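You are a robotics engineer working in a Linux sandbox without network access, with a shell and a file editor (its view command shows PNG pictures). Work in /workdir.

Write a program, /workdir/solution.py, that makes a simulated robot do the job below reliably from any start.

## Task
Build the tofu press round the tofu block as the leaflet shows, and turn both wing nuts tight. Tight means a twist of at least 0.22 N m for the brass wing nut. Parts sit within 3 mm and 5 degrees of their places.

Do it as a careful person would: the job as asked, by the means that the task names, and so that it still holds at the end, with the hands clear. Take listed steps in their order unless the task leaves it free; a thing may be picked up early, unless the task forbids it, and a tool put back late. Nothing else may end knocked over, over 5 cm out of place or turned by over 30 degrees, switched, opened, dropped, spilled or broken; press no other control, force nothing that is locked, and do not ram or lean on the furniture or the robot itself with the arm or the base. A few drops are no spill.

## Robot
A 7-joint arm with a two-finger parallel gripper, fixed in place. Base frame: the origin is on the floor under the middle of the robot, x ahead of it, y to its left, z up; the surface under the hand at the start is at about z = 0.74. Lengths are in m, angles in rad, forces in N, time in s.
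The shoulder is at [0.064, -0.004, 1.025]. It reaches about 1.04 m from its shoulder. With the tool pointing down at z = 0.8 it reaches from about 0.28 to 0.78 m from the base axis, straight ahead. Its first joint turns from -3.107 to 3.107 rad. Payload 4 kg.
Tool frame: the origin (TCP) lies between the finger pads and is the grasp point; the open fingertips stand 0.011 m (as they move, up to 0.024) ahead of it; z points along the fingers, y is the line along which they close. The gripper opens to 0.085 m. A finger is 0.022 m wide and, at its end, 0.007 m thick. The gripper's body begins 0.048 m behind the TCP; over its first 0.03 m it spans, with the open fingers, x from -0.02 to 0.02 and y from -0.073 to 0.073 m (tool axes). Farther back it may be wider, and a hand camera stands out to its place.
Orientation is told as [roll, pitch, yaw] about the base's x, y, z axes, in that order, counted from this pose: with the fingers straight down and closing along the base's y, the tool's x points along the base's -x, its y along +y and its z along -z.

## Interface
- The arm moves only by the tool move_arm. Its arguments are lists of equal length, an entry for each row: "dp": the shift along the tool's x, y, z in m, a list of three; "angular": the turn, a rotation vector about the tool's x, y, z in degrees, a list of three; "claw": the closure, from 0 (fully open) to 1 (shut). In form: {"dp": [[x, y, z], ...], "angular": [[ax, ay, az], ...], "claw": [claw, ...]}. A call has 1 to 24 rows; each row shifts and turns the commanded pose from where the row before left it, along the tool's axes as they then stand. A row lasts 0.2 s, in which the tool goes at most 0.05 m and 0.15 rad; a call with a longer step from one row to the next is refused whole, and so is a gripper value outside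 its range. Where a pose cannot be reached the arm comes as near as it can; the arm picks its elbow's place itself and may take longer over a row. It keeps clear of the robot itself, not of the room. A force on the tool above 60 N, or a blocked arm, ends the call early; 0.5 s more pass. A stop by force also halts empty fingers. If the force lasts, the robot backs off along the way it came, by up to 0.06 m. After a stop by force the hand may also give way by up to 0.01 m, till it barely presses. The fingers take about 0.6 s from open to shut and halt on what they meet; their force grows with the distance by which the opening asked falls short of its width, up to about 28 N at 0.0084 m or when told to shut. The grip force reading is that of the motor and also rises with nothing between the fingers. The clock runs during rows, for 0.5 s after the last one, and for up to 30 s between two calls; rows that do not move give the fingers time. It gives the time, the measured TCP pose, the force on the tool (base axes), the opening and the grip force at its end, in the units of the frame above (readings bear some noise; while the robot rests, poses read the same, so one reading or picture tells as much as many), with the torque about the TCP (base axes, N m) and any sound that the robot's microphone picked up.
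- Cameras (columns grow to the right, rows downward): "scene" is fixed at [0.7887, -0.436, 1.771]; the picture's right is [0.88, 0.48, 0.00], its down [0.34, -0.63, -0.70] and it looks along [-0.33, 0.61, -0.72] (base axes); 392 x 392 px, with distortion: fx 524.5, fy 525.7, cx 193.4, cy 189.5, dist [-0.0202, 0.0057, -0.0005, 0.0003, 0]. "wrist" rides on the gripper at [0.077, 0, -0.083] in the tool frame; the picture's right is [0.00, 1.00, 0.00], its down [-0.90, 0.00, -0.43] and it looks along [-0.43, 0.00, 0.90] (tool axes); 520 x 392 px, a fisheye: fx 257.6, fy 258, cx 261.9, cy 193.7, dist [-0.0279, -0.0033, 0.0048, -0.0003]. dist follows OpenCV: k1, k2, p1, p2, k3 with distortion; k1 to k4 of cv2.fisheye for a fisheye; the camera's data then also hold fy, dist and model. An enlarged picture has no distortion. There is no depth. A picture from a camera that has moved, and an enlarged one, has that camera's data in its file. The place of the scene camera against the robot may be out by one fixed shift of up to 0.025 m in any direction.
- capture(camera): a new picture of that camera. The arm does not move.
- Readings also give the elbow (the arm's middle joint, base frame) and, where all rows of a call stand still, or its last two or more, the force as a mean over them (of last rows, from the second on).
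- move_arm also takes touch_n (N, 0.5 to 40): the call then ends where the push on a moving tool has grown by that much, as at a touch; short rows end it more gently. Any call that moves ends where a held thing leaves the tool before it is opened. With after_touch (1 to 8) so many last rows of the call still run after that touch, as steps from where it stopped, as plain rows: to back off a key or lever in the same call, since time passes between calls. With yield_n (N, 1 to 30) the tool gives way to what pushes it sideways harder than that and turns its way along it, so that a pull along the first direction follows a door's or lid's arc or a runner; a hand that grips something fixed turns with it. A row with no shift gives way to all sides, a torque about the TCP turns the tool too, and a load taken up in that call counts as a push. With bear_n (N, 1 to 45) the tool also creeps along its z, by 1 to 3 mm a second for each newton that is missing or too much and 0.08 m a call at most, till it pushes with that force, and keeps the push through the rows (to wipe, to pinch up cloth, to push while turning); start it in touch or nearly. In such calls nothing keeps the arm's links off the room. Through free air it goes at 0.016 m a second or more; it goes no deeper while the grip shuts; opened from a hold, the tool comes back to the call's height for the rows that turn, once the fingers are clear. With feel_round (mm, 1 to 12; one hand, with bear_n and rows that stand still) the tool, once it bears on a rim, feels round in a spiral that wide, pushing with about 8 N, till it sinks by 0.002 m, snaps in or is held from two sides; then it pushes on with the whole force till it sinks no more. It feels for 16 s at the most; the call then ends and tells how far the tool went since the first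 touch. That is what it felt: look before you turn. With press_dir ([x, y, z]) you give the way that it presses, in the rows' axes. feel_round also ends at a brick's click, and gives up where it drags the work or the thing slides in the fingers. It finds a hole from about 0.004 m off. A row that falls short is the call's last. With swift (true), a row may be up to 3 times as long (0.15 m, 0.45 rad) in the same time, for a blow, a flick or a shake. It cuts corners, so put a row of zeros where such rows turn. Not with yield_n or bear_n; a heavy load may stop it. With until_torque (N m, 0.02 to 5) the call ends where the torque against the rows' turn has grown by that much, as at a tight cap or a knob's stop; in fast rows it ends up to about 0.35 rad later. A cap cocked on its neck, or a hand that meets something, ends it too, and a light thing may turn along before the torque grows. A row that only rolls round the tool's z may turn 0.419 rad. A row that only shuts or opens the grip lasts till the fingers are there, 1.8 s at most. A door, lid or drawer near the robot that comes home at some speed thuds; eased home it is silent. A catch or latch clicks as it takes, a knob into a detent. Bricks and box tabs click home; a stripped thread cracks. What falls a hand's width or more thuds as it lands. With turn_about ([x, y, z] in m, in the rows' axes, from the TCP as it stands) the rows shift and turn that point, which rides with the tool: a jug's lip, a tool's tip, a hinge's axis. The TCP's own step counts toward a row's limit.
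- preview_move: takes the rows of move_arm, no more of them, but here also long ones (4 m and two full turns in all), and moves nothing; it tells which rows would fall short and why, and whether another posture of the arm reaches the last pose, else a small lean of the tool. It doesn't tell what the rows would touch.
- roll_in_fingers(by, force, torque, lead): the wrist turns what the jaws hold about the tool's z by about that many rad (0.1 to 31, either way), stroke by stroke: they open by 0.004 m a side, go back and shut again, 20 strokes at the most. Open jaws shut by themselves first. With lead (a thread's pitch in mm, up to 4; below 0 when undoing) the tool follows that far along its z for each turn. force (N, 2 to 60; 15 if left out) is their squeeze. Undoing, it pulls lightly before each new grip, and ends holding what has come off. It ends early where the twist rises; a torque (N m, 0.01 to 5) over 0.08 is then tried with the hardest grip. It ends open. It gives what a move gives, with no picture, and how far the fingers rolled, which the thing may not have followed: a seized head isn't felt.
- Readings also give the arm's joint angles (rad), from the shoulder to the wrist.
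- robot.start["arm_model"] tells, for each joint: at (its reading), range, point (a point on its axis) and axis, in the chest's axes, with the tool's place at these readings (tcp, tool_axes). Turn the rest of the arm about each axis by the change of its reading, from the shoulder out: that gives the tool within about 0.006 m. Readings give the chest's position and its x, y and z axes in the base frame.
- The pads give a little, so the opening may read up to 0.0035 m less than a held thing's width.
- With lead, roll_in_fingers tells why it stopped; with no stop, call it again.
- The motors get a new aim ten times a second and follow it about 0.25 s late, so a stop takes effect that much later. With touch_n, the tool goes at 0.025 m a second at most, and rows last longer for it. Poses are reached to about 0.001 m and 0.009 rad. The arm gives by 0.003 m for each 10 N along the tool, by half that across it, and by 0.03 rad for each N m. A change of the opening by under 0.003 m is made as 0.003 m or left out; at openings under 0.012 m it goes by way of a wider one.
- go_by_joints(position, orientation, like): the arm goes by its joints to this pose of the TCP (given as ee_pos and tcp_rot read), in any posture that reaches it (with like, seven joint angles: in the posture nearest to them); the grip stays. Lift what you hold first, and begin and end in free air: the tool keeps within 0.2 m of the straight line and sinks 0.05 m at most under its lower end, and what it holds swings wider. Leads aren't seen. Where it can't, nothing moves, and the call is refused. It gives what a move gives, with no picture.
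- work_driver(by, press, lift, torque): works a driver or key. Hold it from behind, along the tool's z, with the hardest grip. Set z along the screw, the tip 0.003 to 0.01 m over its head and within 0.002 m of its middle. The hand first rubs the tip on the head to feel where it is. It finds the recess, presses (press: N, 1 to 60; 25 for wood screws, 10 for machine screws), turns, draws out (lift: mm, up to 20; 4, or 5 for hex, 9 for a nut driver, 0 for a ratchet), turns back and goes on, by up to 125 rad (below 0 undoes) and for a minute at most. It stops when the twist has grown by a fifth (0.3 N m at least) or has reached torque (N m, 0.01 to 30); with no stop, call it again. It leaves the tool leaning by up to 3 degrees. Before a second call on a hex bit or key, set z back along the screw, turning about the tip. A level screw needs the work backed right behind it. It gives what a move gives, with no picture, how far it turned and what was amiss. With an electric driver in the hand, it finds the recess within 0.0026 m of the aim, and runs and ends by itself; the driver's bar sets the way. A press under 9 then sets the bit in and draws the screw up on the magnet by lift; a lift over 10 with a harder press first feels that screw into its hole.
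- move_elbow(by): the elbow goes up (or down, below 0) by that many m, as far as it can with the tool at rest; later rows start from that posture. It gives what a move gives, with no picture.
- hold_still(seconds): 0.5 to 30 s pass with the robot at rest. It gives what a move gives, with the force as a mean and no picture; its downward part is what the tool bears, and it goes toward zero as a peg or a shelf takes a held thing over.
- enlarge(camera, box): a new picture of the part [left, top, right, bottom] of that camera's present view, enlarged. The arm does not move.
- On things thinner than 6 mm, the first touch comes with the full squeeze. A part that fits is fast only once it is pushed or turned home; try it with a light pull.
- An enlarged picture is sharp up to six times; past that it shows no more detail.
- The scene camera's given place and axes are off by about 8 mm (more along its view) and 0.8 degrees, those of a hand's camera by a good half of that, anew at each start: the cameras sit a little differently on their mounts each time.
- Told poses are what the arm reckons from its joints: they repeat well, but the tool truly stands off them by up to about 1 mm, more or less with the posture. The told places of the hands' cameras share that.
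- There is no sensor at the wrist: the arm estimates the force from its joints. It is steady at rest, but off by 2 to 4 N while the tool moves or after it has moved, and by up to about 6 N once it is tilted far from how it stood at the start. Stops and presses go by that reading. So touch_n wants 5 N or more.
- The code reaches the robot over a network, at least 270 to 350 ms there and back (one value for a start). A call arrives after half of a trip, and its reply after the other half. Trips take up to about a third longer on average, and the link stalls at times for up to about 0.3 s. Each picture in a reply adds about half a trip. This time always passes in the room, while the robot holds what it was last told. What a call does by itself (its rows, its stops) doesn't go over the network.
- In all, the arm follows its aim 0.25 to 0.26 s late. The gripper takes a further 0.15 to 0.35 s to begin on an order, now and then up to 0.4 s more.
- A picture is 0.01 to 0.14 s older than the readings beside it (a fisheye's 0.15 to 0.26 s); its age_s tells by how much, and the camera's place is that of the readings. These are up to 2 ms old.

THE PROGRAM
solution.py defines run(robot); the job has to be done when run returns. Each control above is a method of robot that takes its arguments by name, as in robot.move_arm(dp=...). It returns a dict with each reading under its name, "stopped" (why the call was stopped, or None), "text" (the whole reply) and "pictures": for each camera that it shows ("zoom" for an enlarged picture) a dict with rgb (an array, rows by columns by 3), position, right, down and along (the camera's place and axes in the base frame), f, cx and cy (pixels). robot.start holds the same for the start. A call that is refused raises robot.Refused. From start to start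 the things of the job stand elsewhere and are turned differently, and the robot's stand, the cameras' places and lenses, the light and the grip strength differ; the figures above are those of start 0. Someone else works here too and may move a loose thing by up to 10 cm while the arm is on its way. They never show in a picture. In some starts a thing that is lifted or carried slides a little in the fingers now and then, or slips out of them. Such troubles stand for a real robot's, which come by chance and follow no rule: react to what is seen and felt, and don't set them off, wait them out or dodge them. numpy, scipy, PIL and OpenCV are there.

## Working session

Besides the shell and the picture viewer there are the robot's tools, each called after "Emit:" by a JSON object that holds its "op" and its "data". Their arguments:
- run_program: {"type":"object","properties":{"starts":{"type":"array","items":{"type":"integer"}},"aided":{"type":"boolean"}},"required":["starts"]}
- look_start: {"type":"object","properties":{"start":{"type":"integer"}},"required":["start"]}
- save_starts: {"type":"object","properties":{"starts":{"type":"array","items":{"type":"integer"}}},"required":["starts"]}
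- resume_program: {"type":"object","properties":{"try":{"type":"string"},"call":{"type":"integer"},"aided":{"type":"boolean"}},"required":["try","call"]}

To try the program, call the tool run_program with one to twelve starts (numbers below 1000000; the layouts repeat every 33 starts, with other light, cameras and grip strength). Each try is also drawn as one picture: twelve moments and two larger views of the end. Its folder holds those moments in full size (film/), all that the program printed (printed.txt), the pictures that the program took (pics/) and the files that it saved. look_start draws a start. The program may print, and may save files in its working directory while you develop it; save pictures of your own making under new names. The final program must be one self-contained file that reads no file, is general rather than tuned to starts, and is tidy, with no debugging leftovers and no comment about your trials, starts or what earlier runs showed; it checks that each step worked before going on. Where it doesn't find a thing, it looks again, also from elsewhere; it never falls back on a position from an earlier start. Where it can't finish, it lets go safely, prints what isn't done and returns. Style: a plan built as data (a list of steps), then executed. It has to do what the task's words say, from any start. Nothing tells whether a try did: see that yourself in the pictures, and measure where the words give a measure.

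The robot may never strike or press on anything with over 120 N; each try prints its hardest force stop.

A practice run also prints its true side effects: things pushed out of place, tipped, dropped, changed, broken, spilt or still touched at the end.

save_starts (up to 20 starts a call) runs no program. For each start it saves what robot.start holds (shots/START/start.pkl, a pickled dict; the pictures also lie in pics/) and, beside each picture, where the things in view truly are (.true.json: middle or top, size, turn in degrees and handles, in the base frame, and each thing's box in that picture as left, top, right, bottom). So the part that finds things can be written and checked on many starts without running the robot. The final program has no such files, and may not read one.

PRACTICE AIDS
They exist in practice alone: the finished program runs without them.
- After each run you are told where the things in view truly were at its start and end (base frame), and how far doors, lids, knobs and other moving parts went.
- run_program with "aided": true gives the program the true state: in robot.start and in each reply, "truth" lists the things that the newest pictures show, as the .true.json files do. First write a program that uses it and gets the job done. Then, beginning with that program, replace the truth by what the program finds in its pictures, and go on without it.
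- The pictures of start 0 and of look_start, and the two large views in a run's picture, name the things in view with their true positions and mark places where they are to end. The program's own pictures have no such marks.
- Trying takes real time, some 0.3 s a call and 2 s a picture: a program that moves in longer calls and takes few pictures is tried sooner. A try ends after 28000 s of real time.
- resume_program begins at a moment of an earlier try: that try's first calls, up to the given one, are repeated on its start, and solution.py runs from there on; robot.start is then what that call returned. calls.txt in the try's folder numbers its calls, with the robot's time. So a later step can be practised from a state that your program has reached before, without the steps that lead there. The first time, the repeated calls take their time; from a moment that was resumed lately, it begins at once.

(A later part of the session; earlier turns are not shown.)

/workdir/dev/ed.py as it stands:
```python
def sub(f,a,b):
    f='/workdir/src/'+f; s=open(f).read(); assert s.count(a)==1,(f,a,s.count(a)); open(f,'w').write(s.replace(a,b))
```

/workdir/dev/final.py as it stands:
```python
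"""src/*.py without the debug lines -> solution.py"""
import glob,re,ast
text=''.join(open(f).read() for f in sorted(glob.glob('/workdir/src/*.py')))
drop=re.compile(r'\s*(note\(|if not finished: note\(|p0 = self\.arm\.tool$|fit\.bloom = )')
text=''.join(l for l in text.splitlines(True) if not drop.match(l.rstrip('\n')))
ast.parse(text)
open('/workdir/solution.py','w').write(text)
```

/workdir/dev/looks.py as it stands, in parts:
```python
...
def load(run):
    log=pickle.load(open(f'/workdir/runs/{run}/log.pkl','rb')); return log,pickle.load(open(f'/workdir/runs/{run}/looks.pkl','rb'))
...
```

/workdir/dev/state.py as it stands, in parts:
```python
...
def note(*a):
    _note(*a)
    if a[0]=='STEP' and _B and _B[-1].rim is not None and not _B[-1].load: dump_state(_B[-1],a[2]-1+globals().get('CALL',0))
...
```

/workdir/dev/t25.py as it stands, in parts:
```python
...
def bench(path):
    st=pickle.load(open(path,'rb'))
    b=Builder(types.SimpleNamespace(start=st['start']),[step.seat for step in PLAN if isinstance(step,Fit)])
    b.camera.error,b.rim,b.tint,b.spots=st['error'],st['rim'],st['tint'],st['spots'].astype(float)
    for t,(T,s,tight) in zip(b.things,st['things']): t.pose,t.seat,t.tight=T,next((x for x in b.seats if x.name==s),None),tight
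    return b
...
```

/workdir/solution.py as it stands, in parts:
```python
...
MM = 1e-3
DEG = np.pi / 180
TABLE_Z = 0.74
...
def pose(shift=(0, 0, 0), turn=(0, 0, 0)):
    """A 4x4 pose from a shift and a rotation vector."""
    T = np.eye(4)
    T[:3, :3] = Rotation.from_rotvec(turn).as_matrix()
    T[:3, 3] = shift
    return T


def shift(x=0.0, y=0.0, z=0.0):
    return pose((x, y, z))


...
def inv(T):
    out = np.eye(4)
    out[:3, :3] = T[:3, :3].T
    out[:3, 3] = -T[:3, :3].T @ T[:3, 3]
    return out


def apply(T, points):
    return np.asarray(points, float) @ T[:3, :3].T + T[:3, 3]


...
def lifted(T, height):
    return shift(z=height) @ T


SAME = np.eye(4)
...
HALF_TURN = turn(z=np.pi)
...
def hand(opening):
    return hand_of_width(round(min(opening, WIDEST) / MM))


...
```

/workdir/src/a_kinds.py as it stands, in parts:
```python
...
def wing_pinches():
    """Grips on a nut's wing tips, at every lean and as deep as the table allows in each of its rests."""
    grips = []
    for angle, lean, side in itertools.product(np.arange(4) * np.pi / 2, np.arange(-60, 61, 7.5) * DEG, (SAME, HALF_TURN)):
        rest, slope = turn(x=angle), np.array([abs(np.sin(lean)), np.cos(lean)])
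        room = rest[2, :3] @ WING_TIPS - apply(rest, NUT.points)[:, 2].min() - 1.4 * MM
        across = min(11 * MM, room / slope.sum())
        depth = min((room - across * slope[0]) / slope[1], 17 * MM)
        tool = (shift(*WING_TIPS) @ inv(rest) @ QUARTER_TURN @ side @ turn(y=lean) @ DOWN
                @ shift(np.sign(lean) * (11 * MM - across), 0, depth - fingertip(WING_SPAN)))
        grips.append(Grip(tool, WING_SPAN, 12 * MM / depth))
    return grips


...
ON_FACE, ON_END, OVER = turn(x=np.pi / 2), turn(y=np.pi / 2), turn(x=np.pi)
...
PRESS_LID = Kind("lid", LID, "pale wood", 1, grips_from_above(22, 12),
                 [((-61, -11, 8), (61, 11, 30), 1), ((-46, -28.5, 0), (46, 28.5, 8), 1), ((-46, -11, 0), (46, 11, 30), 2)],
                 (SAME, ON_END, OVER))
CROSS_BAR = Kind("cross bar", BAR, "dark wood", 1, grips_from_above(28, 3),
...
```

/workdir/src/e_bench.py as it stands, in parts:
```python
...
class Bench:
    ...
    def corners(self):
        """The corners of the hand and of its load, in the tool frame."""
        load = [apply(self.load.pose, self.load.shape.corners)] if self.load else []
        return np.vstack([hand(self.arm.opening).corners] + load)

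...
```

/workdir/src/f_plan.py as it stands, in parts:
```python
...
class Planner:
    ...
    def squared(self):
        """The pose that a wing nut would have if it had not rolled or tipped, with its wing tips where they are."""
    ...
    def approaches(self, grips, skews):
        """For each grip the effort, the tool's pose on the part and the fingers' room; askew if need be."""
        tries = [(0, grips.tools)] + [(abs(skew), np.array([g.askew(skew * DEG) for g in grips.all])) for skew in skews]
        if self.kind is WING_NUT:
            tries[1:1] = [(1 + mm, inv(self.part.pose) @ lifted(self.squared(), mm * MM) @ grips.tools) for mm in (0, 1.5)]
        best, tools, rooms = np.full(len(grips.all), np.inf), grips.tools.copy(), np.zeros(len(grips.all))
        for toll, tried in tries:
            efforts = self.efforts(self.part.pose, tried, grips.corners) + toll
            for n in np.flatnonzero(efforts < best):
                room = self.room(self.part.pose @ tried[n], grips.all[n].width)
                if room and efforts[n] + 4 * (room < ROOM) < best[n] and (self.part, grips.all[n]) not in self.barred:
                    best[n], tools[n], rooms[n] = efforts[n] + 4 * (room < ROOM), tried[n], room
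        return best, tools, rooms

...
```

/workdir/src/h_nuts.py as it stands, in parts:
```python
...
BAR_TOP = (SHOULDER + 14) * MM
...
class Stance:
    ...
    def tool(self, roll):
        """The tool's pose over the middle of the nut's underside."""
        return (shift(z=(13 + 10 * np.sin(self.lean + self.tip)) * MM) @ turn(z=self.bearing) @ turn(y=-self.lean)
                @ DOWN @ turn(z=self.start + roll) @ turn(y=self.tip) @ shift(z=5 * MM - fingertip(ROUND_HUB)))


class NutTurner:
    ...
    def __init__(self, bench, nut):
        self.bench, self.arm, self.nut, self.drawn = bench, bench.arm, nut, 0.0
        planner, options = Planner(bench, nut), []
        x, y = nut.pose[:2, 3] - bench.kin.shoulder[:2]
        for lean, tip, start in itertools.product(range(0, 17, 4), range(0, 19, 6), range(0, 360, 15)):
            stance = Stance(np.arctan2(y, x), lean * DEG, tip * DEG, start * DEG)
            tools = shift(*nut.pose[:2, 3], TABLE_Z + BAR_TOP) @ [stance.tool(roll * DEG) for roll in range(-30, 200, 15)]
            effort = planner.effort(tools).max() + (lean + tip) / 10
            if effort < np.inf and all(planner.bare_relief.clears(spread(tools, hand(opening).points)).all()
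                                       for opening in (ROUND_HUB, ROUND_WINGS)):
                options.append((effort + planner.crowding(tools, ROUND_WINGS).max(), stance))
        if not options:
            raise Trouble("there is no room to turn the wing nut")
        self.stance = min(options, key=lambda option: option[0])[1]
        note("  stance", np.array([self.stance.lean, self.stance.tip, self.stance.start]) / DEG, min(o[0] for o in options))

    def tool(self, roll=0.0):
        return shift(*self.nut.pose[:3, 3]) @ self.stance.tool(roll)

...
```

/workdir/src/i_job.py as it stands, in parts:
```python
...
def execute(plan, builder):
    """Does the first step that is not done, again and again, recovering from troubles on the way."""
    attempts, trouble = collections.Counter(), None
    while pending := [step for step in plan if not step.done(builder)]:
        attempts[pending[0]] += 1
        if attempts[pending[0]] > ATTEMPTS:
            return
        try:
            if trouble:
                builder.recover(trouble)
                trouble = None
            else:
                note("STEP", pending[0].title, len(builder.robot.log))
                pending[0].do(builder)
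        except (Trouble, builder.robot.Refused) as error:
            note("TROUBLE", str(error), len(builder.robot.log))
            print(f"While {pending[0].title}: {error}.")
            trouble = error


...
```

```bash
cd /workdir && cat src/d_arm.py src/e_bench.py
```

```text
# ---------------------------------------------------------------- the arm

MOST_SWING = 1.5
SLACK_GRIP = 1.1


class Kinematics:
    """The arm with its elbow up, as two links and a ball wrist. Past MOST_SWING it nears the robot's mast."""

    def __init__(self, start):
        model = start["arm_model"]
        points, axes = np.array(model["point"]), np.array(model["axis"])
        self.limits = np.array(model["range"])
        self.shoulder = np.array(start["chest position"]) + [*points[0, :2], points[1, 2]]
        self.upper = abs((points[3] - points[1]) @ axes[2])
        self.fore = abs((points[5] - points[3]) @ axes[4])
        self.hand = abs((np.array(model["tcp"]) - points[5]) @ axes[6])
        self.near, self.far = self.span(self.limits[3, 1] - 0.06), self.span(0.25)

    def span(self, elbow):
        return np.sqrt(self.upper ** 2 + self.fore ** 2 + 2 * self.upper * self.fore * np.cos(elbow))

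    def wrist(self, tool):
        return tool[..., :3, 3] - self.hand * tool[..., :3, 2] - self.shoulder

    def bends(self, wrist):
        """The shoulder's swing and lean and the elbow's angle that bring the wrist nearest to a place."""
        span = np.clip(norm(wrist), self.near, self.far)
        elbow = np.arccos((span ** 2 - self.upper ** 2 - self.fore ** 2) / (2 * self.upper * self.fore))
        lean = np.arctan2(norm(wrist[..., :2]), wrist[..., 2]) - np.arcsin(self.fore * np.sin(elbow) / span)
        return np.arctan2(wrist[..., 1], wrist[..., 0]), lean, elbow

    def joints(self, tool, like=(0, 0, 0, 0, 0, 0.15, 0)):
        """The joint angles for one tool pose or many, with the wrist bent as in `like`; NaN where out of reach."""
        wrist = self.wrist(tool)
        swing, lean, elbow = self.bends(wrist)
        side = np.stack([-np.sin(swing), np.cos(swing), 0 * swing], -1)
        along = np.stack([np.sin(lean + elbow) * np.cos(swing), np.sin(lean + elbow) * np.sin(swing),
                          np.cos(lean + elbow)], -1)
        R = np.stack([np.cross(side, along), side, along], -2) @ tool[..., :3, :3]
        likeness = R[..., :2, 2] @ [np.cos(like[4]), -np.sin(like[4])] + 2 * (1 - R[..., 2, 2] ** 2) * np.sin(like[5])
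        way = np.where(likeness > 0, 1, -1)
        q = np.stack([swing, lean, 0 * swing, elbow, -np.arctan2(way * R[..., 1, 2], way * R[..., 0, 2]),
                      way * np.arccos(np.clip(R[..., 2, 2], -1, 1)),
                      np.arctan2(way * R[..., 2, 1], way * R[..., 2, 0])], -1)
        free = ((q > self.limits[:, 0] + 0.05) & (q < self.limits[:, 1] - 0.05)).all(-1)
        free &= (abs(norm(wrist) - self.span(elbow)) < 1e-6) & (abs(q[..., 6]) < self.limits[6, 1] - 0.15)
        return np.where(free[..., None], q, np.nan)

    def overswing(self, tool):
        """How far past MOST_SWING the shoulder has to turn for a pose."""
        return np.maximum(self.bends(self.wrist(tool))[0] - MOST_SWING, 0)

    def reaches(self, tool):
        return np.isfinite(self.joints(tool)[..., 0])

    def tool(self, q):
        elbow = pose(self.shoulder) @ turn(z=q[0]) @ turn(y=q[1]) @ shift(z=self.upper) @ turn(y=q[3])
        return (elbow @ shift(z=self.fore) @ turn(z=-q[4]) @ turn(y=q[5]) @ turn(z=np.pi - q[6])
                @ shift(z=self.hand))

    def tool_at(self, q, place):
        """The tool's pose at a place, with the wrist's joints as they are in q."""
        q = q.copy()
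        for _ in range(10):
            tool = self.tool(q)
            tool[:3, 3] = place
            q[[0, 1, 3]] = (q[[0, 1, 3]] + self.bends(self.wrist(tool))) / 2
        return tool

    def within_reach(self, tool, radius=np.inf):
        """The pose, moved level towards or away from the shoulder as far as the arm needs."""
        wrist = self.wrist(tool)
        out = norm(wrist[..., :2])
        least, most = (np.sqrt(np.maximum(span ** 2 - wrist[..., 2] ** 2, 0.03)) for span in (self.near, self.far))
        moved = tool.copy()
        moved[..., :2, 3] += unit(wrist[..., :2]) * (np.clip(np.minimum(out, radius), least, most) - out)[..., None]
        return moved

    def tipped(self, tool, pivot, angle):
        """The pose, tipped about a point so that the wrist comes nearer to the shoulder."""
        axis = unit(np.cross(pivot - self.shoulder, UP))
        return shift(*pivot) @ turn(*axis * angle) @ shift(*-pivot) @ tool


def between(a, b, count):
    """Poses on the straight way from a to b, without a itself."""
    move = twist(inv(a) @ b)
    return [a @ pose(move[:3] * t, move[3:] * t) for t in np.arange(1, count + 1) / count]


def row_count(a, b, step, angle):
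    move = twist(inv(a) @ b)
    return max(1, int(np.ceil(max(norm(move[:3]) / step, norm(move[3:]) / angle))))


class Arm:
    """Moves and readings. Rows count from the commanded pose, `aim`, which the tool keeps near.

    While the arm is `astray` its posture may be an awkward one, from which rows cannot be trusted to arrive.
    """
    PLAY = np.r_[np.full(3, 0.5 * MM), np.full(3, 0.25 * DEG)]
    STILL = np.zeros(6)

    def __init__(self, robot):
        self.robot, self.kin, self.claw = robot, Kinematics(robot.start), 0.0
        self.dropped, self.astray = False, True
        self.read(robot.start)
        self.aim = self.tool

    def read(self, reply):
        self.tool = pose(reply["ee_pos"], Rotation.from_euler("xyz", reply["tcp_rot"]).as_rotvec()) @ DOWN
        self.opening, self.squeeze = reply["opening"], reply["gripper_force"]
        self.angles = np.array(reply["joint angles"])
        self.force = np.array(reply.get("mean force", reply["wrist_force"]))
        self.torque = np.array(reply["wrist_torque"])
        self.stopped = reply["stopped"]
        self.dropped |= "left the tool" in (self.stopped or "")

    def send(self, rows, **options):
        """Runs rows given as twists; False if they were stopped early."""
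        for part in np.array_split(np.array(rows), -(-len(rows) // 24)):
            self.read(self.robot.move_arm(dp=part[:, :3].tolist(), angular=(part[:, 3:] / DEG).tolist(),
                                          claw=[self.claw] * len(part), **options))
            if self.stopped:
                self.aim = self.tool
                self.astray |= "robot's body" in self.stopped
                return False
            for row in part:
                self.aim = self.aim @ pose(row[:3], row[3:])
            if not options and (abs(twist(inv(self.tool) @ self.aim)) > 20 * self.PLAY).any():
                self.aim, self.stopped, self.astray = self.tool, "it fell short of its aim", True
                return False
        if not options:
            ahead = np.clip(twist(inv(self.tool) @ self.aim), -self.PLAY, self.PLAY)
            self.aim = self.tool @ pose(ahead[:3], ahead[3:])
        return True

    def follow(self, poses, step=0.03, angle=7 * DEG, **options):
        way = [self.aim]
        for goal in poses:
            way += between(way[-1], goal, row_count(way[-1], goal, step, angle))
        return self.send([twist(inv(a) @ b) for a, b in zip(way, way[1:])] + [self.STILL] * 2, **options)

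    def rest(self, seconds=0.5):
        self.read(self.robot.hold_still(seconds=seconds))

    def grip(self, opening, settle=False):
        self.claw = float(np.clip(1 - opening / WIDEST, 0, 1))
        self.send([self.STILL])
        for _ in range(4 * settle):
            self.rest(1.5)
            if abs(self.opening - opening) < 2 * MM:
                break
        self.dropped = False

    def grip_softly(self, width):
        """Shuts on a soft thing just far enough to bear it, and anew a little farther if the grip is slack."""
        for give in (5 * MM, 6.5 * MM):
            self.grip(width + 2 * MM, settle=True)
            self.grip(width - give, settle=True)
            if self.squeeze > SLACK_GRIP:
                break

    def take_posture(self, goal, joints):
        """Goes to a pose in free air by the joints, ending near the given ones."""
        self.astray = False
        try:
            self.read(self.robot.go_by_joints(
                position=goal[:3, 3].tolist(), like=joints.tolist(),
                orientation=Rotation.from_matrix((goal @ DOWN)[:3, :3]).as_euler("xyz").tolist()))
        except self.robot.Refused:
            return False
        self.aim = self.tool if self.stopped else goal
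        return True


# ---------------------------------------------------------------- looking and moving among the things

CLEAR_Z = TABLE_Z + 0.155
JOINT_SAG = 0.05


class Lost(Trouble):
    """A thing is not where it was thought to be."""

    def __init__(self, thing, how="is not where it was"):
        super().__init__(f"the {thing.name} {how}")
        self.thing = thing


class Bench:
    """The robot at its table, and what it knows of the things there."""

    def __init__(self, robot):
        self.robot, self.arm = robot, Arm(robot)
        self.kin = self.arm.kin
        self.camera = Camera(robot.start["pictures"]["wrist"], self.arm.tool)
        self.things = [Thing(kind) for kind in SCENE for _ in range(kind.count)]
        self.bed, self.load, self.width = self.things[0], None, 0.0

    def where(self, thing):
        return self.arm.tool @ thing.pose if thing.held else thing.pose

    def outline(self, thing):
        return apply(self.where(thing), thing.shape.points)

    def wide_view(self):
        return View(self.robot.capture(camera="wrist")["pictures"]["wrist"], self.camera, self.arm.opening)

    def close_views(self, points, margin=8, most=3):
        """Enlarged pictures that together hold these points."""
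        lens = self.camera.lens
        size = np.array(lens["rgb"].shape[1::-1])
        pixels = np.clip(to_pixels(lens, apply(inv(self.camera.at(self.arm.tool)), points)), 0, size)
        low, high = pixels.min(0) - margin, pixels.max(0) + margin
        count = int(np.clip(np.ceil((high - low).max() / max((high - low).min(), 150) - 0.15), 1, most))
        half = np.clip(max((high - low).min(), (high - low).max() / count) / 2, 44, 130)
        slack = np.maximum((high - low) / 2 - half, 0) * (count > 1)
        views = []
        for t in np.linspace(-1, 1, count):
            middle = np.clip((low + high) / 2 + t * slack, half, size - half)
            reply = self.robot.enlarge(camera="wrist", box=[int(v) for v in np.r_[middle - half, middle + half]])
            views.append(View(reply["pictures"]["zoom"], self.camera, self.arm.opening))
        return views

    def viewpoints(self, spot, distances):
        """Poses from which the camera sees a spot from sides that differ as much as can be."""
        tools = np.array([turn(z=yaw) @ turn(x=aside) @ turn(y=ahead) @ DOWN for yaw, aside, ahead in itertools.product(
            np.arange(12) * 30 * DEG, np.array([0, 18, -18]) * DEG, np.array([14, -4]) * DEG)])
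        eyes = tools @ self.camera.mount
        sights = unit(eyes[:, :3, :3] @ [0, -0.1, 1])
        traits, relief, chosen = np.c_[sights, 0.3 * eyes[:, :3, 0]], Relief(self.things, 0.02), {}
        for distance in distances:
            tools[:, :3, 3] = spot - distance * sights - eyes[:, :3, 3]
            poses = np.array([self.aloft(tool, 0.66) for tool in tools])
            usable = (abs(self.kin.joints(poses)[:, 6]) < 2.7) & relief.clears(spread(poses, hand(WIDEST).corners))
            novelty = cdist(traits, traits[list(chosen)]).min(1) if chosen else -sights[:, 2]
            tolls = 10 * (norm((poses - tools)[:, :2, 3]) + self.kin.overswing(poses))
            best = np.argmax(np.where(usable, novelty - tolls, -np.inf))
            chosen[best] = poses[best]
        return sorted(chosen.values(), key=lambda tool: self.kin.joints(tool)[6])

    def corners(self):
        """The corners of the hand and of its load, in the tool frame."""
        load = [apply(self.load.pose, self.load.shape.corners)] if self.load else []
        return np.vstack([hand(self.arm.opening).corners] + load)

    def lowest(self, tool):
        return apply(tool, self.corners())[:, 2].min()

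    def ceiling(self):
        """A height at which the hand and its load pass over all parts."""
        tops = [apply(t.pose, t.shape.corners)[:, 2].max() for t in self.things
                if t.kind.grips and t.pose is not None and not t.held]
        return max(CLEAR_Z, max(tops, default=0) + 0.02)

    def aloft(self, tool, radius=np.inf, height=None):
        return self.kin.within_reach(lifted(tool, max(0, (height or self.ceiling()) - self.lowest(tool))), radius)

    def fingers_empty(self):
        return self.arm.dropped or self.arm.opening < self.width - 8 * MM

    def check_load(self):
        if self.load and self.fingers_empty():
            raise Trouble(f"the {self.load.name} slipped out of the fingers")

    def check_move(self):
        self.check_load()
        if self.arm.stopped:
            raise Trouble("the arm was stopped: " + self.arm.stopped)

    def move(self, *poses, **options):
        self.arm.follow(poses, **options)
        self.check_move()

    def lower(self, *poses, push=9):
        """Goes gently through the poses; tells how far above the last something stopped the hand."""
        finished = self.arm.follow(poses, step=4 * MM, touch_n=push)
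        self.check_load()
        if not finished: note("  lower stopped", self.arm.stopped, self.arm.force, tw(inv(poses[-1]) @ self.arm.tool))
        return 0.0 if finished else self.arm.tool[2, 3] - poses[-1][2, 3]

    def rise(self, height, way=UP):
        first = shift(*way * min(height, 0.03)) @ self.arm.aim
        self.move(self.kin.within_reach(first), self.kin.within_reach(lifted(first, max(height - 0.03, 0))), step=0.012)

    def ready(self, opening):
        """Rises clear of all things, and only then sets the empty fingers."""
        if self.lowest(self.arm.tool) < self.ceiling() - 5 * MM:
            self.move(self.aloft(self.arm.aim))
        self.arm.grip(opening)

    def posture(self, goal, height):
        """The joint angles at a height over a goal, from which the arm can go straight down to it."""
        above, below = self.aloft(goal, height=height), self.kin.joints(self.kin.within_reach(goal))
        for joints in (self.kin.joints(above, np.nan_to_num(below)), self.kin.joints(above), below):
            if np.isfinite(joints[0]):
                return joints
        raise Trouble("a pose is out of reach")

    def route(self, goal, height):
        """Poses at a height that turn as the joints would, while the TCP goes on an arc round the shoulder."""
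        start, end = (self.aloft(tool, height=height) for tool in (self.arm.tool, goal))
        first, last = self.kin.joints(start, self.arm.angles), self.posture(goal, height)
        if np.isnan(first[0]):
            first = self.arm.angles * [1, 1, 0, 1, 1, 1, 1]
        (x, y, z), way = (np.array([start, end])[:, :3, 3] - self.kin.shoulder).T, []
        count = int(np.ceil(max(abs(last - first).max() / 0.12, norm(end[:3, 3] - start[:3, 3]) / 0.03)))
        for t in np.arange(1, count) / count:
            radius, swing, rise = np.array([np.hypot(x, y), np.unwrap(np.arctan2(y, x)), z]) @ [1 - t, t]
            limit = 0.58 + 0.2 * abs(2 * t - 1) ** 3
            place = self.kin.shoulder + apply(turn(z=swing), [min(radius, limit), 0, rise])
            way.append(self.aloft(self.kin.tool_at(first + (last - first) * t, place), limit, height))
        return [start] + way + [end]

    def carrying_height(self, goal):
        """The least height at which a load passes over all that stands, or may be put, near its way."""
        solid = np.vstack([self.corners(), hand(self.width).points[::12], apply(self.load.pose, self.load.shape.points[::4])])
        points = spread(np.array(self.route(goal, TABLE_Z + 0.03)), solid)
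        rise, height = (points[..., 2] - points[..., 2].min(1, keepdims=True)).ravel(), TABLE_Z
        for thing in self.things:
            if thing.pose is None:
                return self.ceiling()
            if thing is not self.load:
                outline = self.outline(thing)[::4]
                berth = 0.11 if thing.kind.grips and not thing.seat else 0.04
                near = cdist(points[..., :2].reshape(-1, 2), outline[:, :2]).min(1) < berth
                height = max(height, outline[:, 2].max() - rise[near].min(initial=np.inf))
        return min(height + 0.03, self.ceiling())

    def swing(self, goal, height):
        """Goes by the joints to a height over a goal, and ends with the elbow up."""
        note("  posture", self.arm.angles, self.posture(goal, height))
        self.move(self.aloft(self.arm.aim, height=height))
        if not self.arm.take_posture(self.aloft(goal, height=height), self.posture(goal, height)):
            self.move(self.aloft(goal, height=height))
        self.check_move()

    def travel(self, goal):
        """Rises above the things, swings round and comes down to the goal."""
        if self.arm.astray:
            self.swing(goal, self.ceiling() + JOINT_SAG)
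        else:
            height = self.carrying_height(goal) if self.load else self.ceiling()
            self.move(*self.route(goal, height), step=0.04)
            if abs(self.arm.angles - self.posture(goal, height)).max() > 0.3:
                self.swing(goal, self.ceiling())
        self.move(self.kin.within_reach(goal))


CLEAR, SURE, ABSENT = 1.45, 1.2, 0.45


class Lookout(Bench):
    """Finds the things, and finds them again when they have moved."""

    def __init__(self, robot):
        super().__init__(robot)
        scene = robot.start["pictures"]["scene"]
        eye, along = np.array(scene["position"]), np.array(scene["along"])
        x, y = (eye + along * (TABLE_Z - eye[2]) / along[2] - self.kin.shoulder)[:2]
        self.ahead = shift(*self.kin.shoulder[:2]) @ turn(z=np.arctan2(y, x))
        self.random, self.surveys = np.random.default_rng(0), 0
        self.tint = self.spots = self.rim = None

    def missing(self):
        return [t for t in self.things if t.pose is None]

    def views_round(self, spot, distances, radius):
        """Wide views and close views of a spot, from several sides."""
        wide, close = [], []
        self.ready(WIDEST)
        for tool in self.viewpoints(spot, distances):
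            self.travel(tool)
            wide.append(self.wide_view())
            close += self.close_views(spot + np.c_[circle(0, 0, radius, 8), np.zeros(8)], 0, 1)
        return wide, close

    def views_of_table(self):
        """Wide views from an arc over the table; every other time the camera faces the other way."""
        side, views = (-1) ** self.surveys, []
        self.surveys += 1
        self.ready(WIDEST)
        middle = shift(0.47, 0, TABLE_Z + 0.42) @ turn(z=side * np.pi / 2) @ turn(y=20 * DEG) @ DOWN
        leftmost = 60 * DEG - self.kin.overswing(self.ahead @ turn(z=60 * DEG) @ middle)
        tools = [self.ahead @ turn(z=swing) @ middle for swing in np.linspace(-60 * DEG, leftmost, 6)]
        for tool in min(tools, tools[::-1], key=lambda way: norm((way[0] - self.arm.tool)[:3, 3])):
            self.travel(tool)
            views.append(self.wide_view())
        return views

    def find(self, things, views, spots, tumbled=False, hints=()):
        """Finds things in views, the clear ones first, so that a doubtful one does not take another's place."""
        overheads = [Overhead(view, self.tint) for view in views if things]
        for least in (CLEAR, CLEAR, SURE) if len(things) > 1 else (SURE,):
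            for thing in things:
                near = spots[norm(spots[:, :2]) < (1.1 if thing.kind is LEAFLET_STAND else 0.9)]
                merit = locate(thing, overheads, self.things, near, self.random, tumbled,
                               [hints[thing]] if thing in hints else [])
                note("  found", thing.name, merit, least, tw(thing.pose))
                if merit < least:
                    thing.pose = None
            things = [t for t in things if t.pose is None]

    def survey(self):
        """Makes out the table, measures the camera's error on the bed, and finds all things."""
        views = self.views_of_table()
        view, middle = views[len(views) // 2], square(apply(self.ahead, [0.48, 0, 0]), 0.2, 40).reshape(-1, 3)
        samples = tints(view.sample(view.rgb, view.pixels(middle[view.sees(middle)])))
        self.tint = table_tint(samples, np.median(samples, axis=0))
        spots = square((0, 0), 1.1, 551).reshape(-1, 3)
        self.spots = spots[inside(table_rim([Overhead(view, self.tint) for view in views]), spots) > 0]
        for thing in self.things:
            thing.pose = None
        locate(self.bed, [Overhead(view, self.tint) for view in views], self.things, self.spots, self.random)
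        self.find([t for t in self.things if t.kind is LEAFLET_STAND], views, self.spots)
        wide, close = self.views_round(self.bed.pose[:3, 3] + 0.03 * UP, (0.27, 0.42, 0.3, 0.34, 0.3), 0.125)
        calibrate(close + views, self.bed, [self.bed])
        self.find(self.missing(), views + wide, self.spots)
        parts = [t for t in self.things if t.pose is not None and (t.kind.grips or t is self.bed)]
        fit(close + views + wide, {t: in_plane(t.pose[2, :3], 3, 0.2, 3, 0.1) for t in parts}, self.things, CAMERA_PLAY)
        self.rim = ConvexHull(np.vstack([apply(t.pose, t.shape.corners)[:, :2] for t in parts])).equations
        note("  survey", snap(views, self.things, self.things), tw(self.camera.error))

    def carry_along(self, before):
        """Moves what is built on the bed by as much as the bed's pose has changed."""
        if abs(wrap(heading(self.bed.pose) - heading(before))) > np.pi / 2:
            self.bed.pose = self.bed.pose @ HALF_TURN
        for thing in self.things:
            if thing.seat:
                thing.pose = self.bed.pose @ inv(before) @ thing.pose

    def sits_in(self, part, seat):
        """Whether a part is in a seat, as nearly as the job needs."""
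        return any((abs(misfit(part.shape, self.where(part), self.bed.pose @ place)) < seat.slack).all()
                   for place in seat.places)

    def exposure(self, thing, views):
        """How much of a thing's outline the views show."""
        shown, whole = (sum(e.lengths[e.outline].sum() for e in visible_edges(views, thing, things, MM))
                        for things in (self.things, [thing]))
        return shown / max(whole, len(views) * norm(thing.shape.size))

    def confirm(self, thing, views):
        """Whether a loose thing still is about where it was."""
        before = thing.pose
        share = fit(views, {thing: in_plane(before[2, :3], 2, 0.3, 2, 0.1)}, self.things, reaches=WIDE_REACH)[thing][0]
        note("  confirm", thing.name, share, tw(inv(before) @ thing.pose))
        if thing is self.bed:
            self.carry_along(before)
        return share > (FOUND if thing.kind.grips else 0.4)

    def locked(self, part):
        """Whether a fitted part is held in its seat by another one that lies over it."""
        raised = self.outline(part) + 6 * MM * UP
        return any(other.shape.distance(apply(inv(other.pose), raised)).min() < -1.5 * MM
                   for other in self.things if other.seat and other is not part)

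    def check_seat(self, part, views, spots):
        """Takes a fitted part for loose again if it is missing from its seat, or clearly better seen out of it."""
        x, y, z, roll, pitch, yaw = np.diag(sigmas(6, 6, 7, 8, 5, 20 if part.kind is WING_NUT else 6))
        before, margin, results = part.pose, 0.06 / self.exposure(part, views), []

        def weigh(play):
            share = fit(views, {part: play}, self.things)[part][0]
            results.append((share - margin * (not self.sits_in(part, part.seat)), part.pose))

        weigh(sigmas(0.5, 0.5, 0.2, 0.15, 0.15, 0.3))
        for directions in ([z, pitch], [z, roll, y], [x, y, yaw]):
            part.pose = before
            sweep(views, part, self.things, directions)
            weigh(sigmas(1.5, 1.5, 1.5, 2, 2, 2))
        if max(share for share, _ in results) < FOUND:
            self.find([part], views, spots, True)
            if part.pose is not None:
                weigh(sigmas(1.5, 1.5, 1.5, 2, 2, 2))
        share, part.pose = max(results, key=lambda result: result[0])
        note("  seated", part.name, margin, np.array([r[0] for r in results]), tw(inv(self.bed.pose) @ part.pose))
        if share < ABSENT:
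            part.pose = part.seat = None
        elif not self.sits_in(part, part.seat):
            part.seat = None
        elif part.kind is not WING_NUT:
            part.pose = before

    def review(self, spot, distances=(0.33, 0.3, 0.33, 0.3), suspect=None):
        """Looks at a place from several sides and brings the poses of the things there up to date."""
        wide, close = self.views_round(np.r_[spot[:2], TABLE_Z + 0.04], distances, 0.1)
        views, near = wide + close, self.spots[norm(self.spots[:, :2] - spot[:2]) < 0.26]
        self.find(self.missing(), views, near, True)
        doubted = {}
        for thing in self.things:
            if thing.pose is None or norm(thing.middle[:2] - spot[:2]) > 0.22 or self.exposure(thing, views) < 0.3:
                continue
            before = thing.pose
            if thing.seat:
                if not self.locked(thing):
                    self.check_seat(thing, views, near)
            elif thing is self.bed and not self.confirm(thing, views):
                self.find([thing], views, near, hints={thing: before})
                thing.pose = before if thing.pose is None else thing.pose
                self.carry_along(before)
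            elif thing is not self.bed and (suspect and thing.resembles(suspect) or not self.confirm(thing, views)):
                doubted[thing] = before
        for thing in doubted:
            thing.pose = None
        if doubted:
            self.find(self.missing(), views, near, True, doubted)
        for thing, before in doubted.items():
            if thing.pose is None and not thing.kind.grips:
                thing.pose = before
        note("  review", snap(wide[:1] + close, self.things, self.things))

    def find_missing(self):
        """Looks over the whole table for what is missing, and then closely at whatever seems to be it."""
        missing = self.missing()
        if missing:
            views = self.views_of_table()
            overheads = [Overhead(view, self.tint) for view in views]
            for thing in missing:
                if thing.pose is None:
                    locate(thing, overheads, self.things, self.spots[norm(self.spots[:, :2]) < 0.9], self.random, True)
                    spot, thing.pose = thing.middle, None
                    self.review(spot)
```

```bash
cd /workdir && cat src/g_hands.py
```

```text
# ---------------------------------------------------------------- taking, putting down and fitting

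END_DIP, END_PLAY = 3.2 * MM, 2.5 * MM


class Handler(Lookout):
    """Takes parts and sets them down, looking before and after."""

    def __init__(self, robot):
        super().__init__(robot)
        self.barred = set()

    def measure(self, thing, otherwise=None, least=FOUND):
        """Looks closely at a thing on the table or in the hand; tells how far it had moved."""
        before = thing.pose
        views = self.close_views(self.outline(thing), 14)
        share = track(views, thing, self.things, otherwise)
        moved = norm(apply(thing.pose, thing.shape.corners) - apply(before, thing.shape.corners)).max()
        note("  measure", snap(views, self.things, [thing]), thing.name, share, tw(inv(before) @ thing.pose))
        if share < least:
            thing.pose = before
            raise Lost(thing)
        return moved

    def take(self, move):
        """Picks a part up; False if it was found so far from its place that the grip must be chosen anew."""
        part, grip, arm = move.part, move.grip, self.arm
        way = way_out(part.pose @ move.approach)
        self.ready(grip.width + 2 * move.room)
        self.travel(shift(*way * HOVER) @ part.pose @ move.approach)
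        mistakable = sum(part.resembles(t) for t in self.things if not t.seat) > 1
        if self.measure(part, least=0.73 if mistakable else FOUND) > 5 * MM:
            return False
        tool, part.seat = part.pose @ move.approach, None
        self.move(self.kin.within_reach(shift(*way * 0.04) @ tool))
        if self.lower(tool) > 2 * MM:
            self.barred.add((part, grip))
            raise Lost(part, "cannot be reached that way")
        if part.kind.soft:
            arm.grip_softly(grip.width)
        else:
            arm.grip(0)
        note("  grip", part.name, arm.opening * 1000, arm.stopped, arm.force)
        if abs(arm.opening - grip.width + 2 * MM * part.kind.soft) > 6 * MM:
            arm.grip(grip.width + 2 * move.room)
            self.barred.add((part, grip))
            raise Lost(part, "is not between the fingers")
        slid = twist(inv(arm.tool) @ tool) * [1, 0, 1, 0, 1, 0]
        part.pose, unmoved = (pose(slid[:3], slid[3:]) @ inv(T) for T in (grip.tool, move.approach))
        part.held, self.load, self.width, self.barred = True, part, grip.width, set()
        if part.kind is TOFU_BLOCK and grip.width > 45 * MM:
            part.shape = tofu_block(arm.opening / MM)
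        self.rise(np.clip(np.ptp(self.outline(part)[:, 2]) + 0.015, 0.035, 0.08), way)
        self.measure(part, None if np.allclose(part.pose, unmoved) else unmoved)
        return True

    def let_go(self, room=ROOM):
        part = self.load
        part.pose, part.shape, part.held, self.load = self.where(part), part.kind.shape, False, None
        self.arm.grip(max(self.width, self.arm.opening) + 2 * room)

    def put_down(self, move):
        """Sets the load on the table: square if the hand has room for that, else as it is, to right itself."""
        part, planner = self.load, Planner(self, self.load)
        tool = move.to @ inv(part.pose)
        if planner.efforts(shift(z=MM), tool[None], hand(self.width).corners[None])[0] == np.inf:
            tool = move.to @ move.grip.tool
        self.travel(lifted(tool, 0.03))
        for height in (0.008, 0.3 * MM):
            self.measure(part)
            lowest = min(apply(tool @ part.pose, part.shape.points)[:, 2].min(),
                         apply(tool, hand(self.width).corners)[:, 2].min() - MM)
            if self.lower(self.kin.within_reach(lifted(tool, TABLE_Z + height - lowest))) > 5 * MM:
                raise Trouble(f"there is no room to put the {part.name} down")
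        self.let_go()
        part.pose = shift(*(part.middle - apply(move.to, part.shape.middle))[:2]) @ move.to
        self.rise(HOVER)
        self.measure(part)

    def feel_round(self):
        """Bears lightly on the load and feels round for the place where it sinks in."""
        p0 = self.arm.tool
        self.arm.send([Arm.STILL] * 2, bear_n=6, feel_round=4, press_dir=(-self.arm.tool[2, :3]).tolist())
        self.arm.aim = self.arm.tool
        note("  feel", (self.arm.tool - p0)[:3, 3] * 1000, self.arm.force, self.robot.log[-1][2]["text"][-300:])
        self.check_load()

    def shove(self, part):
        """Moves a part that cannot be gripped a little way with the fingertips."""
        start, end = Planner(self, part).stroke(self.random)
        note(" shove", part.name, tw(part.pose), tw(start), tw(end))
        self.ready(0)
        self.travel(lifted(start, HOVER))
        if self.measure(part) < 5 * MM:
            self.move(lifted(start, 0.03))
            short = self.lower(start, push=6)
            self.arm.follow([lifted(end, max(short - MM, 0))], step=4 * MM, touch_n=12)
            part.seat, self.barred = None, set()
            raise Lost(part, "had to be pushed free")

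    def free_hand(self):
        """Sets down whatever may still be held; tells where the part has to be looked for."""
        part = self.load
        if not self.fingers_empty():
            self.rise(HOVER)
            tool = Planner(self, part).parking(self.arm.tool)
            self.travel(lifted(tool, 0.04))
            self.lower(tool, push=6)
        self.let_go()
        spot, part.pose = part.middle, None
        return spot

    def recover(self, trouble):
        """Frees the hand, backs off and looks anew where things may have changed."""
        lost = trouble.thing if isinstance(trouble, Lost) else None
        spots = [lost.middle if lost and lost.pose is not None and not lost.held else self.arm.tool[:3, 3]]
        if self.load:
            spots.insert(0, self.free_hand())
        if self.lowest(self.arm.tool) < self.ceiling():
            self.rise(HOVER)
        if self.rim is not None:
            self.review(spots[0], suspect=lost)
            if norm(spots[-1][:2] - spots[0][:2]) > 0.1:
                self.review(spots[-1])
            self.find_missing()


class Builder(Handler):
    """Fits parts into the seats on the bed."""

    def __init__(self, robot, seats):
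        super().__init__(robot)
        self.seats, self.order, self.inspected = seats, [seat.kind for seat in seats], False

    def occupant(self, seat):
        return next((t for t in self.things if t.seat is seat), None)

    def loose(self, kind):
        """The parts of a kind that are not fitted; one that lies on the bed or has tumbled comes alone."""
        parts = [t for t in self.things if t.kind is kind and t.pose is not None and not t.seat]
        tumbled = [t for t in parts if t.pose[2, :3] @ kind.rests[0][2, :3] < 0.9 and t.kind is not WING_NUT]
        return [t for t in parts if self.on_bed(t)] or tumbled or parts

    def on_bed(self, part):
        points = apply(inv(self.bed.pose) @ part.pose, part.shape.points)
        return (abs(points[:, :2]) < BED.high[:2] - 5 * MM).all(1).any()

    def advance(self, parts, seat, direct=True):
        """Makes the next move of one of the parts; tells its place on the bed if it is now held ready for that."""
        targets = [self.bed.pose @ place for place in seat.places]
        moves = [Planner(self, part).first_move(targets, seat.entry + 5 * MM, direct) for part in parts]
        if not any(moves):
            return self.shove(self.random.choice(parts))
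        move = min(filter(None, moves), key=lambda move: move.cost)
        note(" move", move.part.name, move.final, move.cost, move.room * 1000, tw(move.part.pose), tw(move.to), tw(move.grip.tool))
        if self.take(move):
            return inv(self.bed.pose) @ move.to if move.final else self.put_down(move)

    def fetch(self, seat):
        """Clears the way to a seat and gets a part into the hand for it; tells which way round it goes in."""
        for _ in range(20):
            stage, parts = self.order.index(seat.kind), self.loose(seat.kind)
            on_top = [t for t in self.things if t.kind.grips and t.pose is not None and self.on_bed(t)
                      and (not t.seat or self.order.index(t.kind) > stage)]
            if not parts or any(t.tight for t in on_top):
                raise Trouble(f"there is no {seat.kind.name} to be had")
            if on_top and on_top != parts[:1]:
                part = max(on_top, key=lambda t: self.outline(t)[:, 2].max() + (not t.seat and t not in parts))
                self.advance([part], self.seats[self.order.index(part.kind)], direct=False)
            elif (place := self.advance(parts, seat)) is not None:
                return place
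        raise Trouble(f"the {seat.kind.name} could not be got into a fitting grip")

    def look_at_bed(self, inertia=0.0):
        """Measures the bed with what is built on it, and the part in the hand."""
        bed, before, held = self.bed, self.bed.pose, self.load.pose
        bed.pose = on_table(*before[:2, 3], heading(before))
        views = self.close_views(np.vstack([self.outline(t) for t in (bed, self.load)]), 0)
        found = fit(views, {bed: sigmas(2, 2, 0.4, 0.03, 0.03, 1)}, self.things, reaches=WIDE_REACH)[bed][0]
        if found < 0.4:
            note("  bed", snap(views, self.things, [bed]), found)
            bed.pose = before
            raise Lost(bed)
        self.carry_along(before)
        share = track(views, self.load, self.things, inertia=inertia)
        note("  bed", snap(views, self.things, [bed, self.load]), tw(inv(before) @ bed.pose), found, tw(inv(held) @ self.load.pose), share)
        if share < 0.75:
            self.load.pose = held
            self.measure(self.load)

    def tool_for(self, place, height):
        """The tool's pose with the load over a place on the bed, tipped a little if the arm needs that."""
        over = self.bed.pose @ lifted(place, height)
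        tools = [self.kin.tipped(over @ inv(self.load.pose), over[:3, 3], angle)
                 for angle in np.linspace(0, 1.3 * MOST_TIP, 20)]
        return tools[np.argmax(self.kin.reaches(np.array(tools)))]

    def line_up(self, place, height):
        """Holds the load that high over its place, looking and correcting till it is true."""
        for _ in range(4):
            aimed = self.tool_for(place, height)
            self.move(self.kin.within_reach(aimed), step=0.01)
            expected = aimed @ self.load.pose, self.bed.pose
            self.look_at_bed()
            off = misfit(self.load.shape, inv(self.bed.pose) @ aimed @ self.load.pose, inv(expected[1]) @ expected[0])
            if norm(off[:3]) + norm(off[3:]) * norm(self.load.shape.size) / 2 < 1.6 * MM:
                break
        self.move(self.tool_for(place, height), step=0.003)

    def clearance(self, place, height):
        """How far the opened hand keeps off what is built, with the load that high over a place."""
        built = [(t.shape, t.pose) for t in self.things if t.seat or t is self.bed]
        return gap(self.width + 6 * MM, self.tool_for(place, height), built)

    def release_height(self, seat, place):
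        """How far over its place the load must be let go for the hand to keep off what is built."""
        least = seat.entry - 0.5 * MM if seat.snug else 0.7 * MM
        for height in np.arange(least, np.clip(seat.entry / 3, least + 2.5 * MM, 0.02), 0.5 * MM):
            if self.clearance(place, height) > 1.2 * MM:
                return height
        raise Trouble(f"the {self.load.name} sits badly in the fingers")

    def dipped(self, place, end):
        """A place, with that end of the load dipped and drawn back from the end of the recess."""
        return place @ shift(-end * END_PLAY) @ turn(y=end * END_DIP / self.load.shape.high[0])

    def leading_end(self, seat, place):
        """The end that goes first into a snug seat: the one under the camera, if the hand has room for that."""
        front = np.sign(self.load.pose[0, 0]) * seat.snug
        rooms = [min(self.clearance(self.dipped(place, end), seat.entry), 3 * MM) for end in (front, -front)]
        return -front if rooms[1] > rooms[0] + 1.2 * MM else front

    def insert(self, seat, place):
        """Lowers the load into its place; where it catches, lifts it, looks and tries again.

        In a snug seat one end dips in short of the recess's end, and then slides up to that.
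        """
        part, top = self.load, seat.entry + 5 * MM + END_DIP * seat.snug
        self.travel(self.tool_for(self.dipped(place, self.leading_end(seat, place)), seat.entry + 0.04))
        self.measure(part)
        self.look_at_bed()
        for attempt, aside in enumerate(np.array([(0, 0), (0, 0), (0, 1), (0, -1), (1, 0), (-1, 0)]) * MM):
            end = self.leading_end(seat, place)
            aim = self.dipped(place, end) @ shift(*aside)
            self.line_up(aim, top)
            height = self.release_height(seat, aim)
            note("  at entry", misfit(part.shape, self.where(part), self.bed.pose @ aim) * [1e3, 1e3, 1e3, 57.3, 57.3, 57.3], height * 1000, "end", end * np.sign(part.pose[0, 0]))
            heights = np.linspace(top, height, int((top - height) / (3.9 * MM)) + 2)[1:]
            short = self.lower(*[self.tool_for(aim, h) for h in heights])
            if short > 2 * MM and part.kind is WING_NUT:
                self.feel_round()
            self.look_at_bed(inertia=0.12)
            off = misfit(part.shape, self.where(part), self.bed.pose @ aim)
            leeway = np.clip(seat.entry / 3, 2.2 * MM, 4 * MM) + 0.4 * MM * attempt * (short < MM)
            note("  down", short * 1000, off * [1e3, 1e3, 1e3, 57.3, 57.3, 57.3], self.arm.force)
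            if off[2] - end * off[4] * part.shape.high[0] < height + leeway and norm(off[3:]) < 4 * DEG:
                if seat.snug:
                    slide = (self.bed.pose @ place)[:3, 0] * end * (END_PLAY + 1.5 * MM)
                    self.arm.follow([shift(*slide) @ self.arm.aim], step=MM, touch_n=7)
                return
            self.rise(top - off[2])
        raise Trouble(f"the {part.name} does not go into its place")

    def install(self, seat):
        """Brings a part into the seat, unless one has fallen into it, and checks that it sits there."""
        part = next((t for t in self.loose(seat.kind) if self.sits_in(t, seat)), None)
        if not part:
            place, part = self.fetch(seat), self.load
            self.insert(seat, place)
            self.let_go(3 * MM)
            part.pose = self.bed.pose @ place
            self.rise(0.05)
        part.seat, part.tight, self.inspected = seat, False, False
        self.review(self.bed.middle, (0.27, 0.27, 0.27))
        if not part.seat:
            print(f"The {part.name} does not sit right yet.")
```

```bash
cd /workdir/dev && cp -r ../src ../src_bak_051 && python3 - <<'EOF'
from ed import sub
sub('a_kinds.py',"""    grips = []
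    for angle, lean, side in itertools.product(np.arange(4) * np.pi / 2, np.arange(-60, 61, 7.5) * DEG, (SAME, HALF_TURN)):
""","""    grips, leans = [], np.arange(-60, 61, 7.5) * DEG
    for angle, lean, side in itertools.product(np.arange(4) * np.pi / 2, leans, (SAME, HALF_TURN)):
""")
sub('a_kinds.py',"""((-46, -28.5, 0), (46, 28.5, 8), 1), ((-46, -11, 0), (46, 11, 30), 2)],
                 (SAME, ON_END, OVER))""","""((-46, -28.5, 0), (46, 28.5, 8), 1),
                  ((-46, -11, 0), (46, 11, 30), 2)], (SAME, ON_END, OVER))""")
sub('e_bench.py',"""        solid = np.vstack([self.corners(), hand(self.width).points[::12], apply(self.load.pose, self.load.shape.points[::4])])
""","""        load = apply(self.load.pose, self.load.shape.points[::4])
        solid = np.vstack([self.corners(), hand(self.width).points[::12], load])
""")
sub('f_plan.py',"""            tries[1:1] = [(1 + mm, inv(self.part.pose) @ lifted(self.squared(), mm * MM) @ grips.tools) for mm in (0, 1.5)]
""","""            tries[1:1] = [(1 + mm, inv(self.part.pose) @ lifted(self.squared(), mm * MM) @ grips.tools)
                          for mm in (0, 1.5)]
""")
sub('h_nuts.py',"""            tools = shift(*nut.pose[:2, 3], TABLE_Z + BAR_TOP) @ [stance.tool(roll * DEG) for roll in range(-30, 200, 15)]
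""","""            tools = on_bar @ [stance.tool(roll * DEG) for roll in range(-30, 200, 15)]
""")
sub('h_nuts.py',"""        x, y = nut.pose[:2, 3] - bench.kin.shoulder[:2]
""","""        x, y = nut.pose[:2, 3] - bench.kin.shoulder[:2]
        on_bar = shift(*nut.pose[:2, 3], TABLE_Z + BAR_TOP)
""")
sub('i_job.py',"except (Trouble, builder.robot.Refused) as error:\n            note(\"TROUBLE\"","except (Trouble, ValueError, builder.robot.Refused) as error:\n            note(\"TROUBLE\"")
EOF
cd /workdir && python3 dev/final.py && awk 'length>120 {print FILENAME": "FNR": "$0}' solution.py; python3 -m pyflakes solution.py 2>/dev/null; python3 -c "import solution" && grep -n "note(\|open(\|pickle\|truth" solution.py; wc -l solution.py; cp solution.py dev/solution_v1.py
```

```text
2227 solution.py
```

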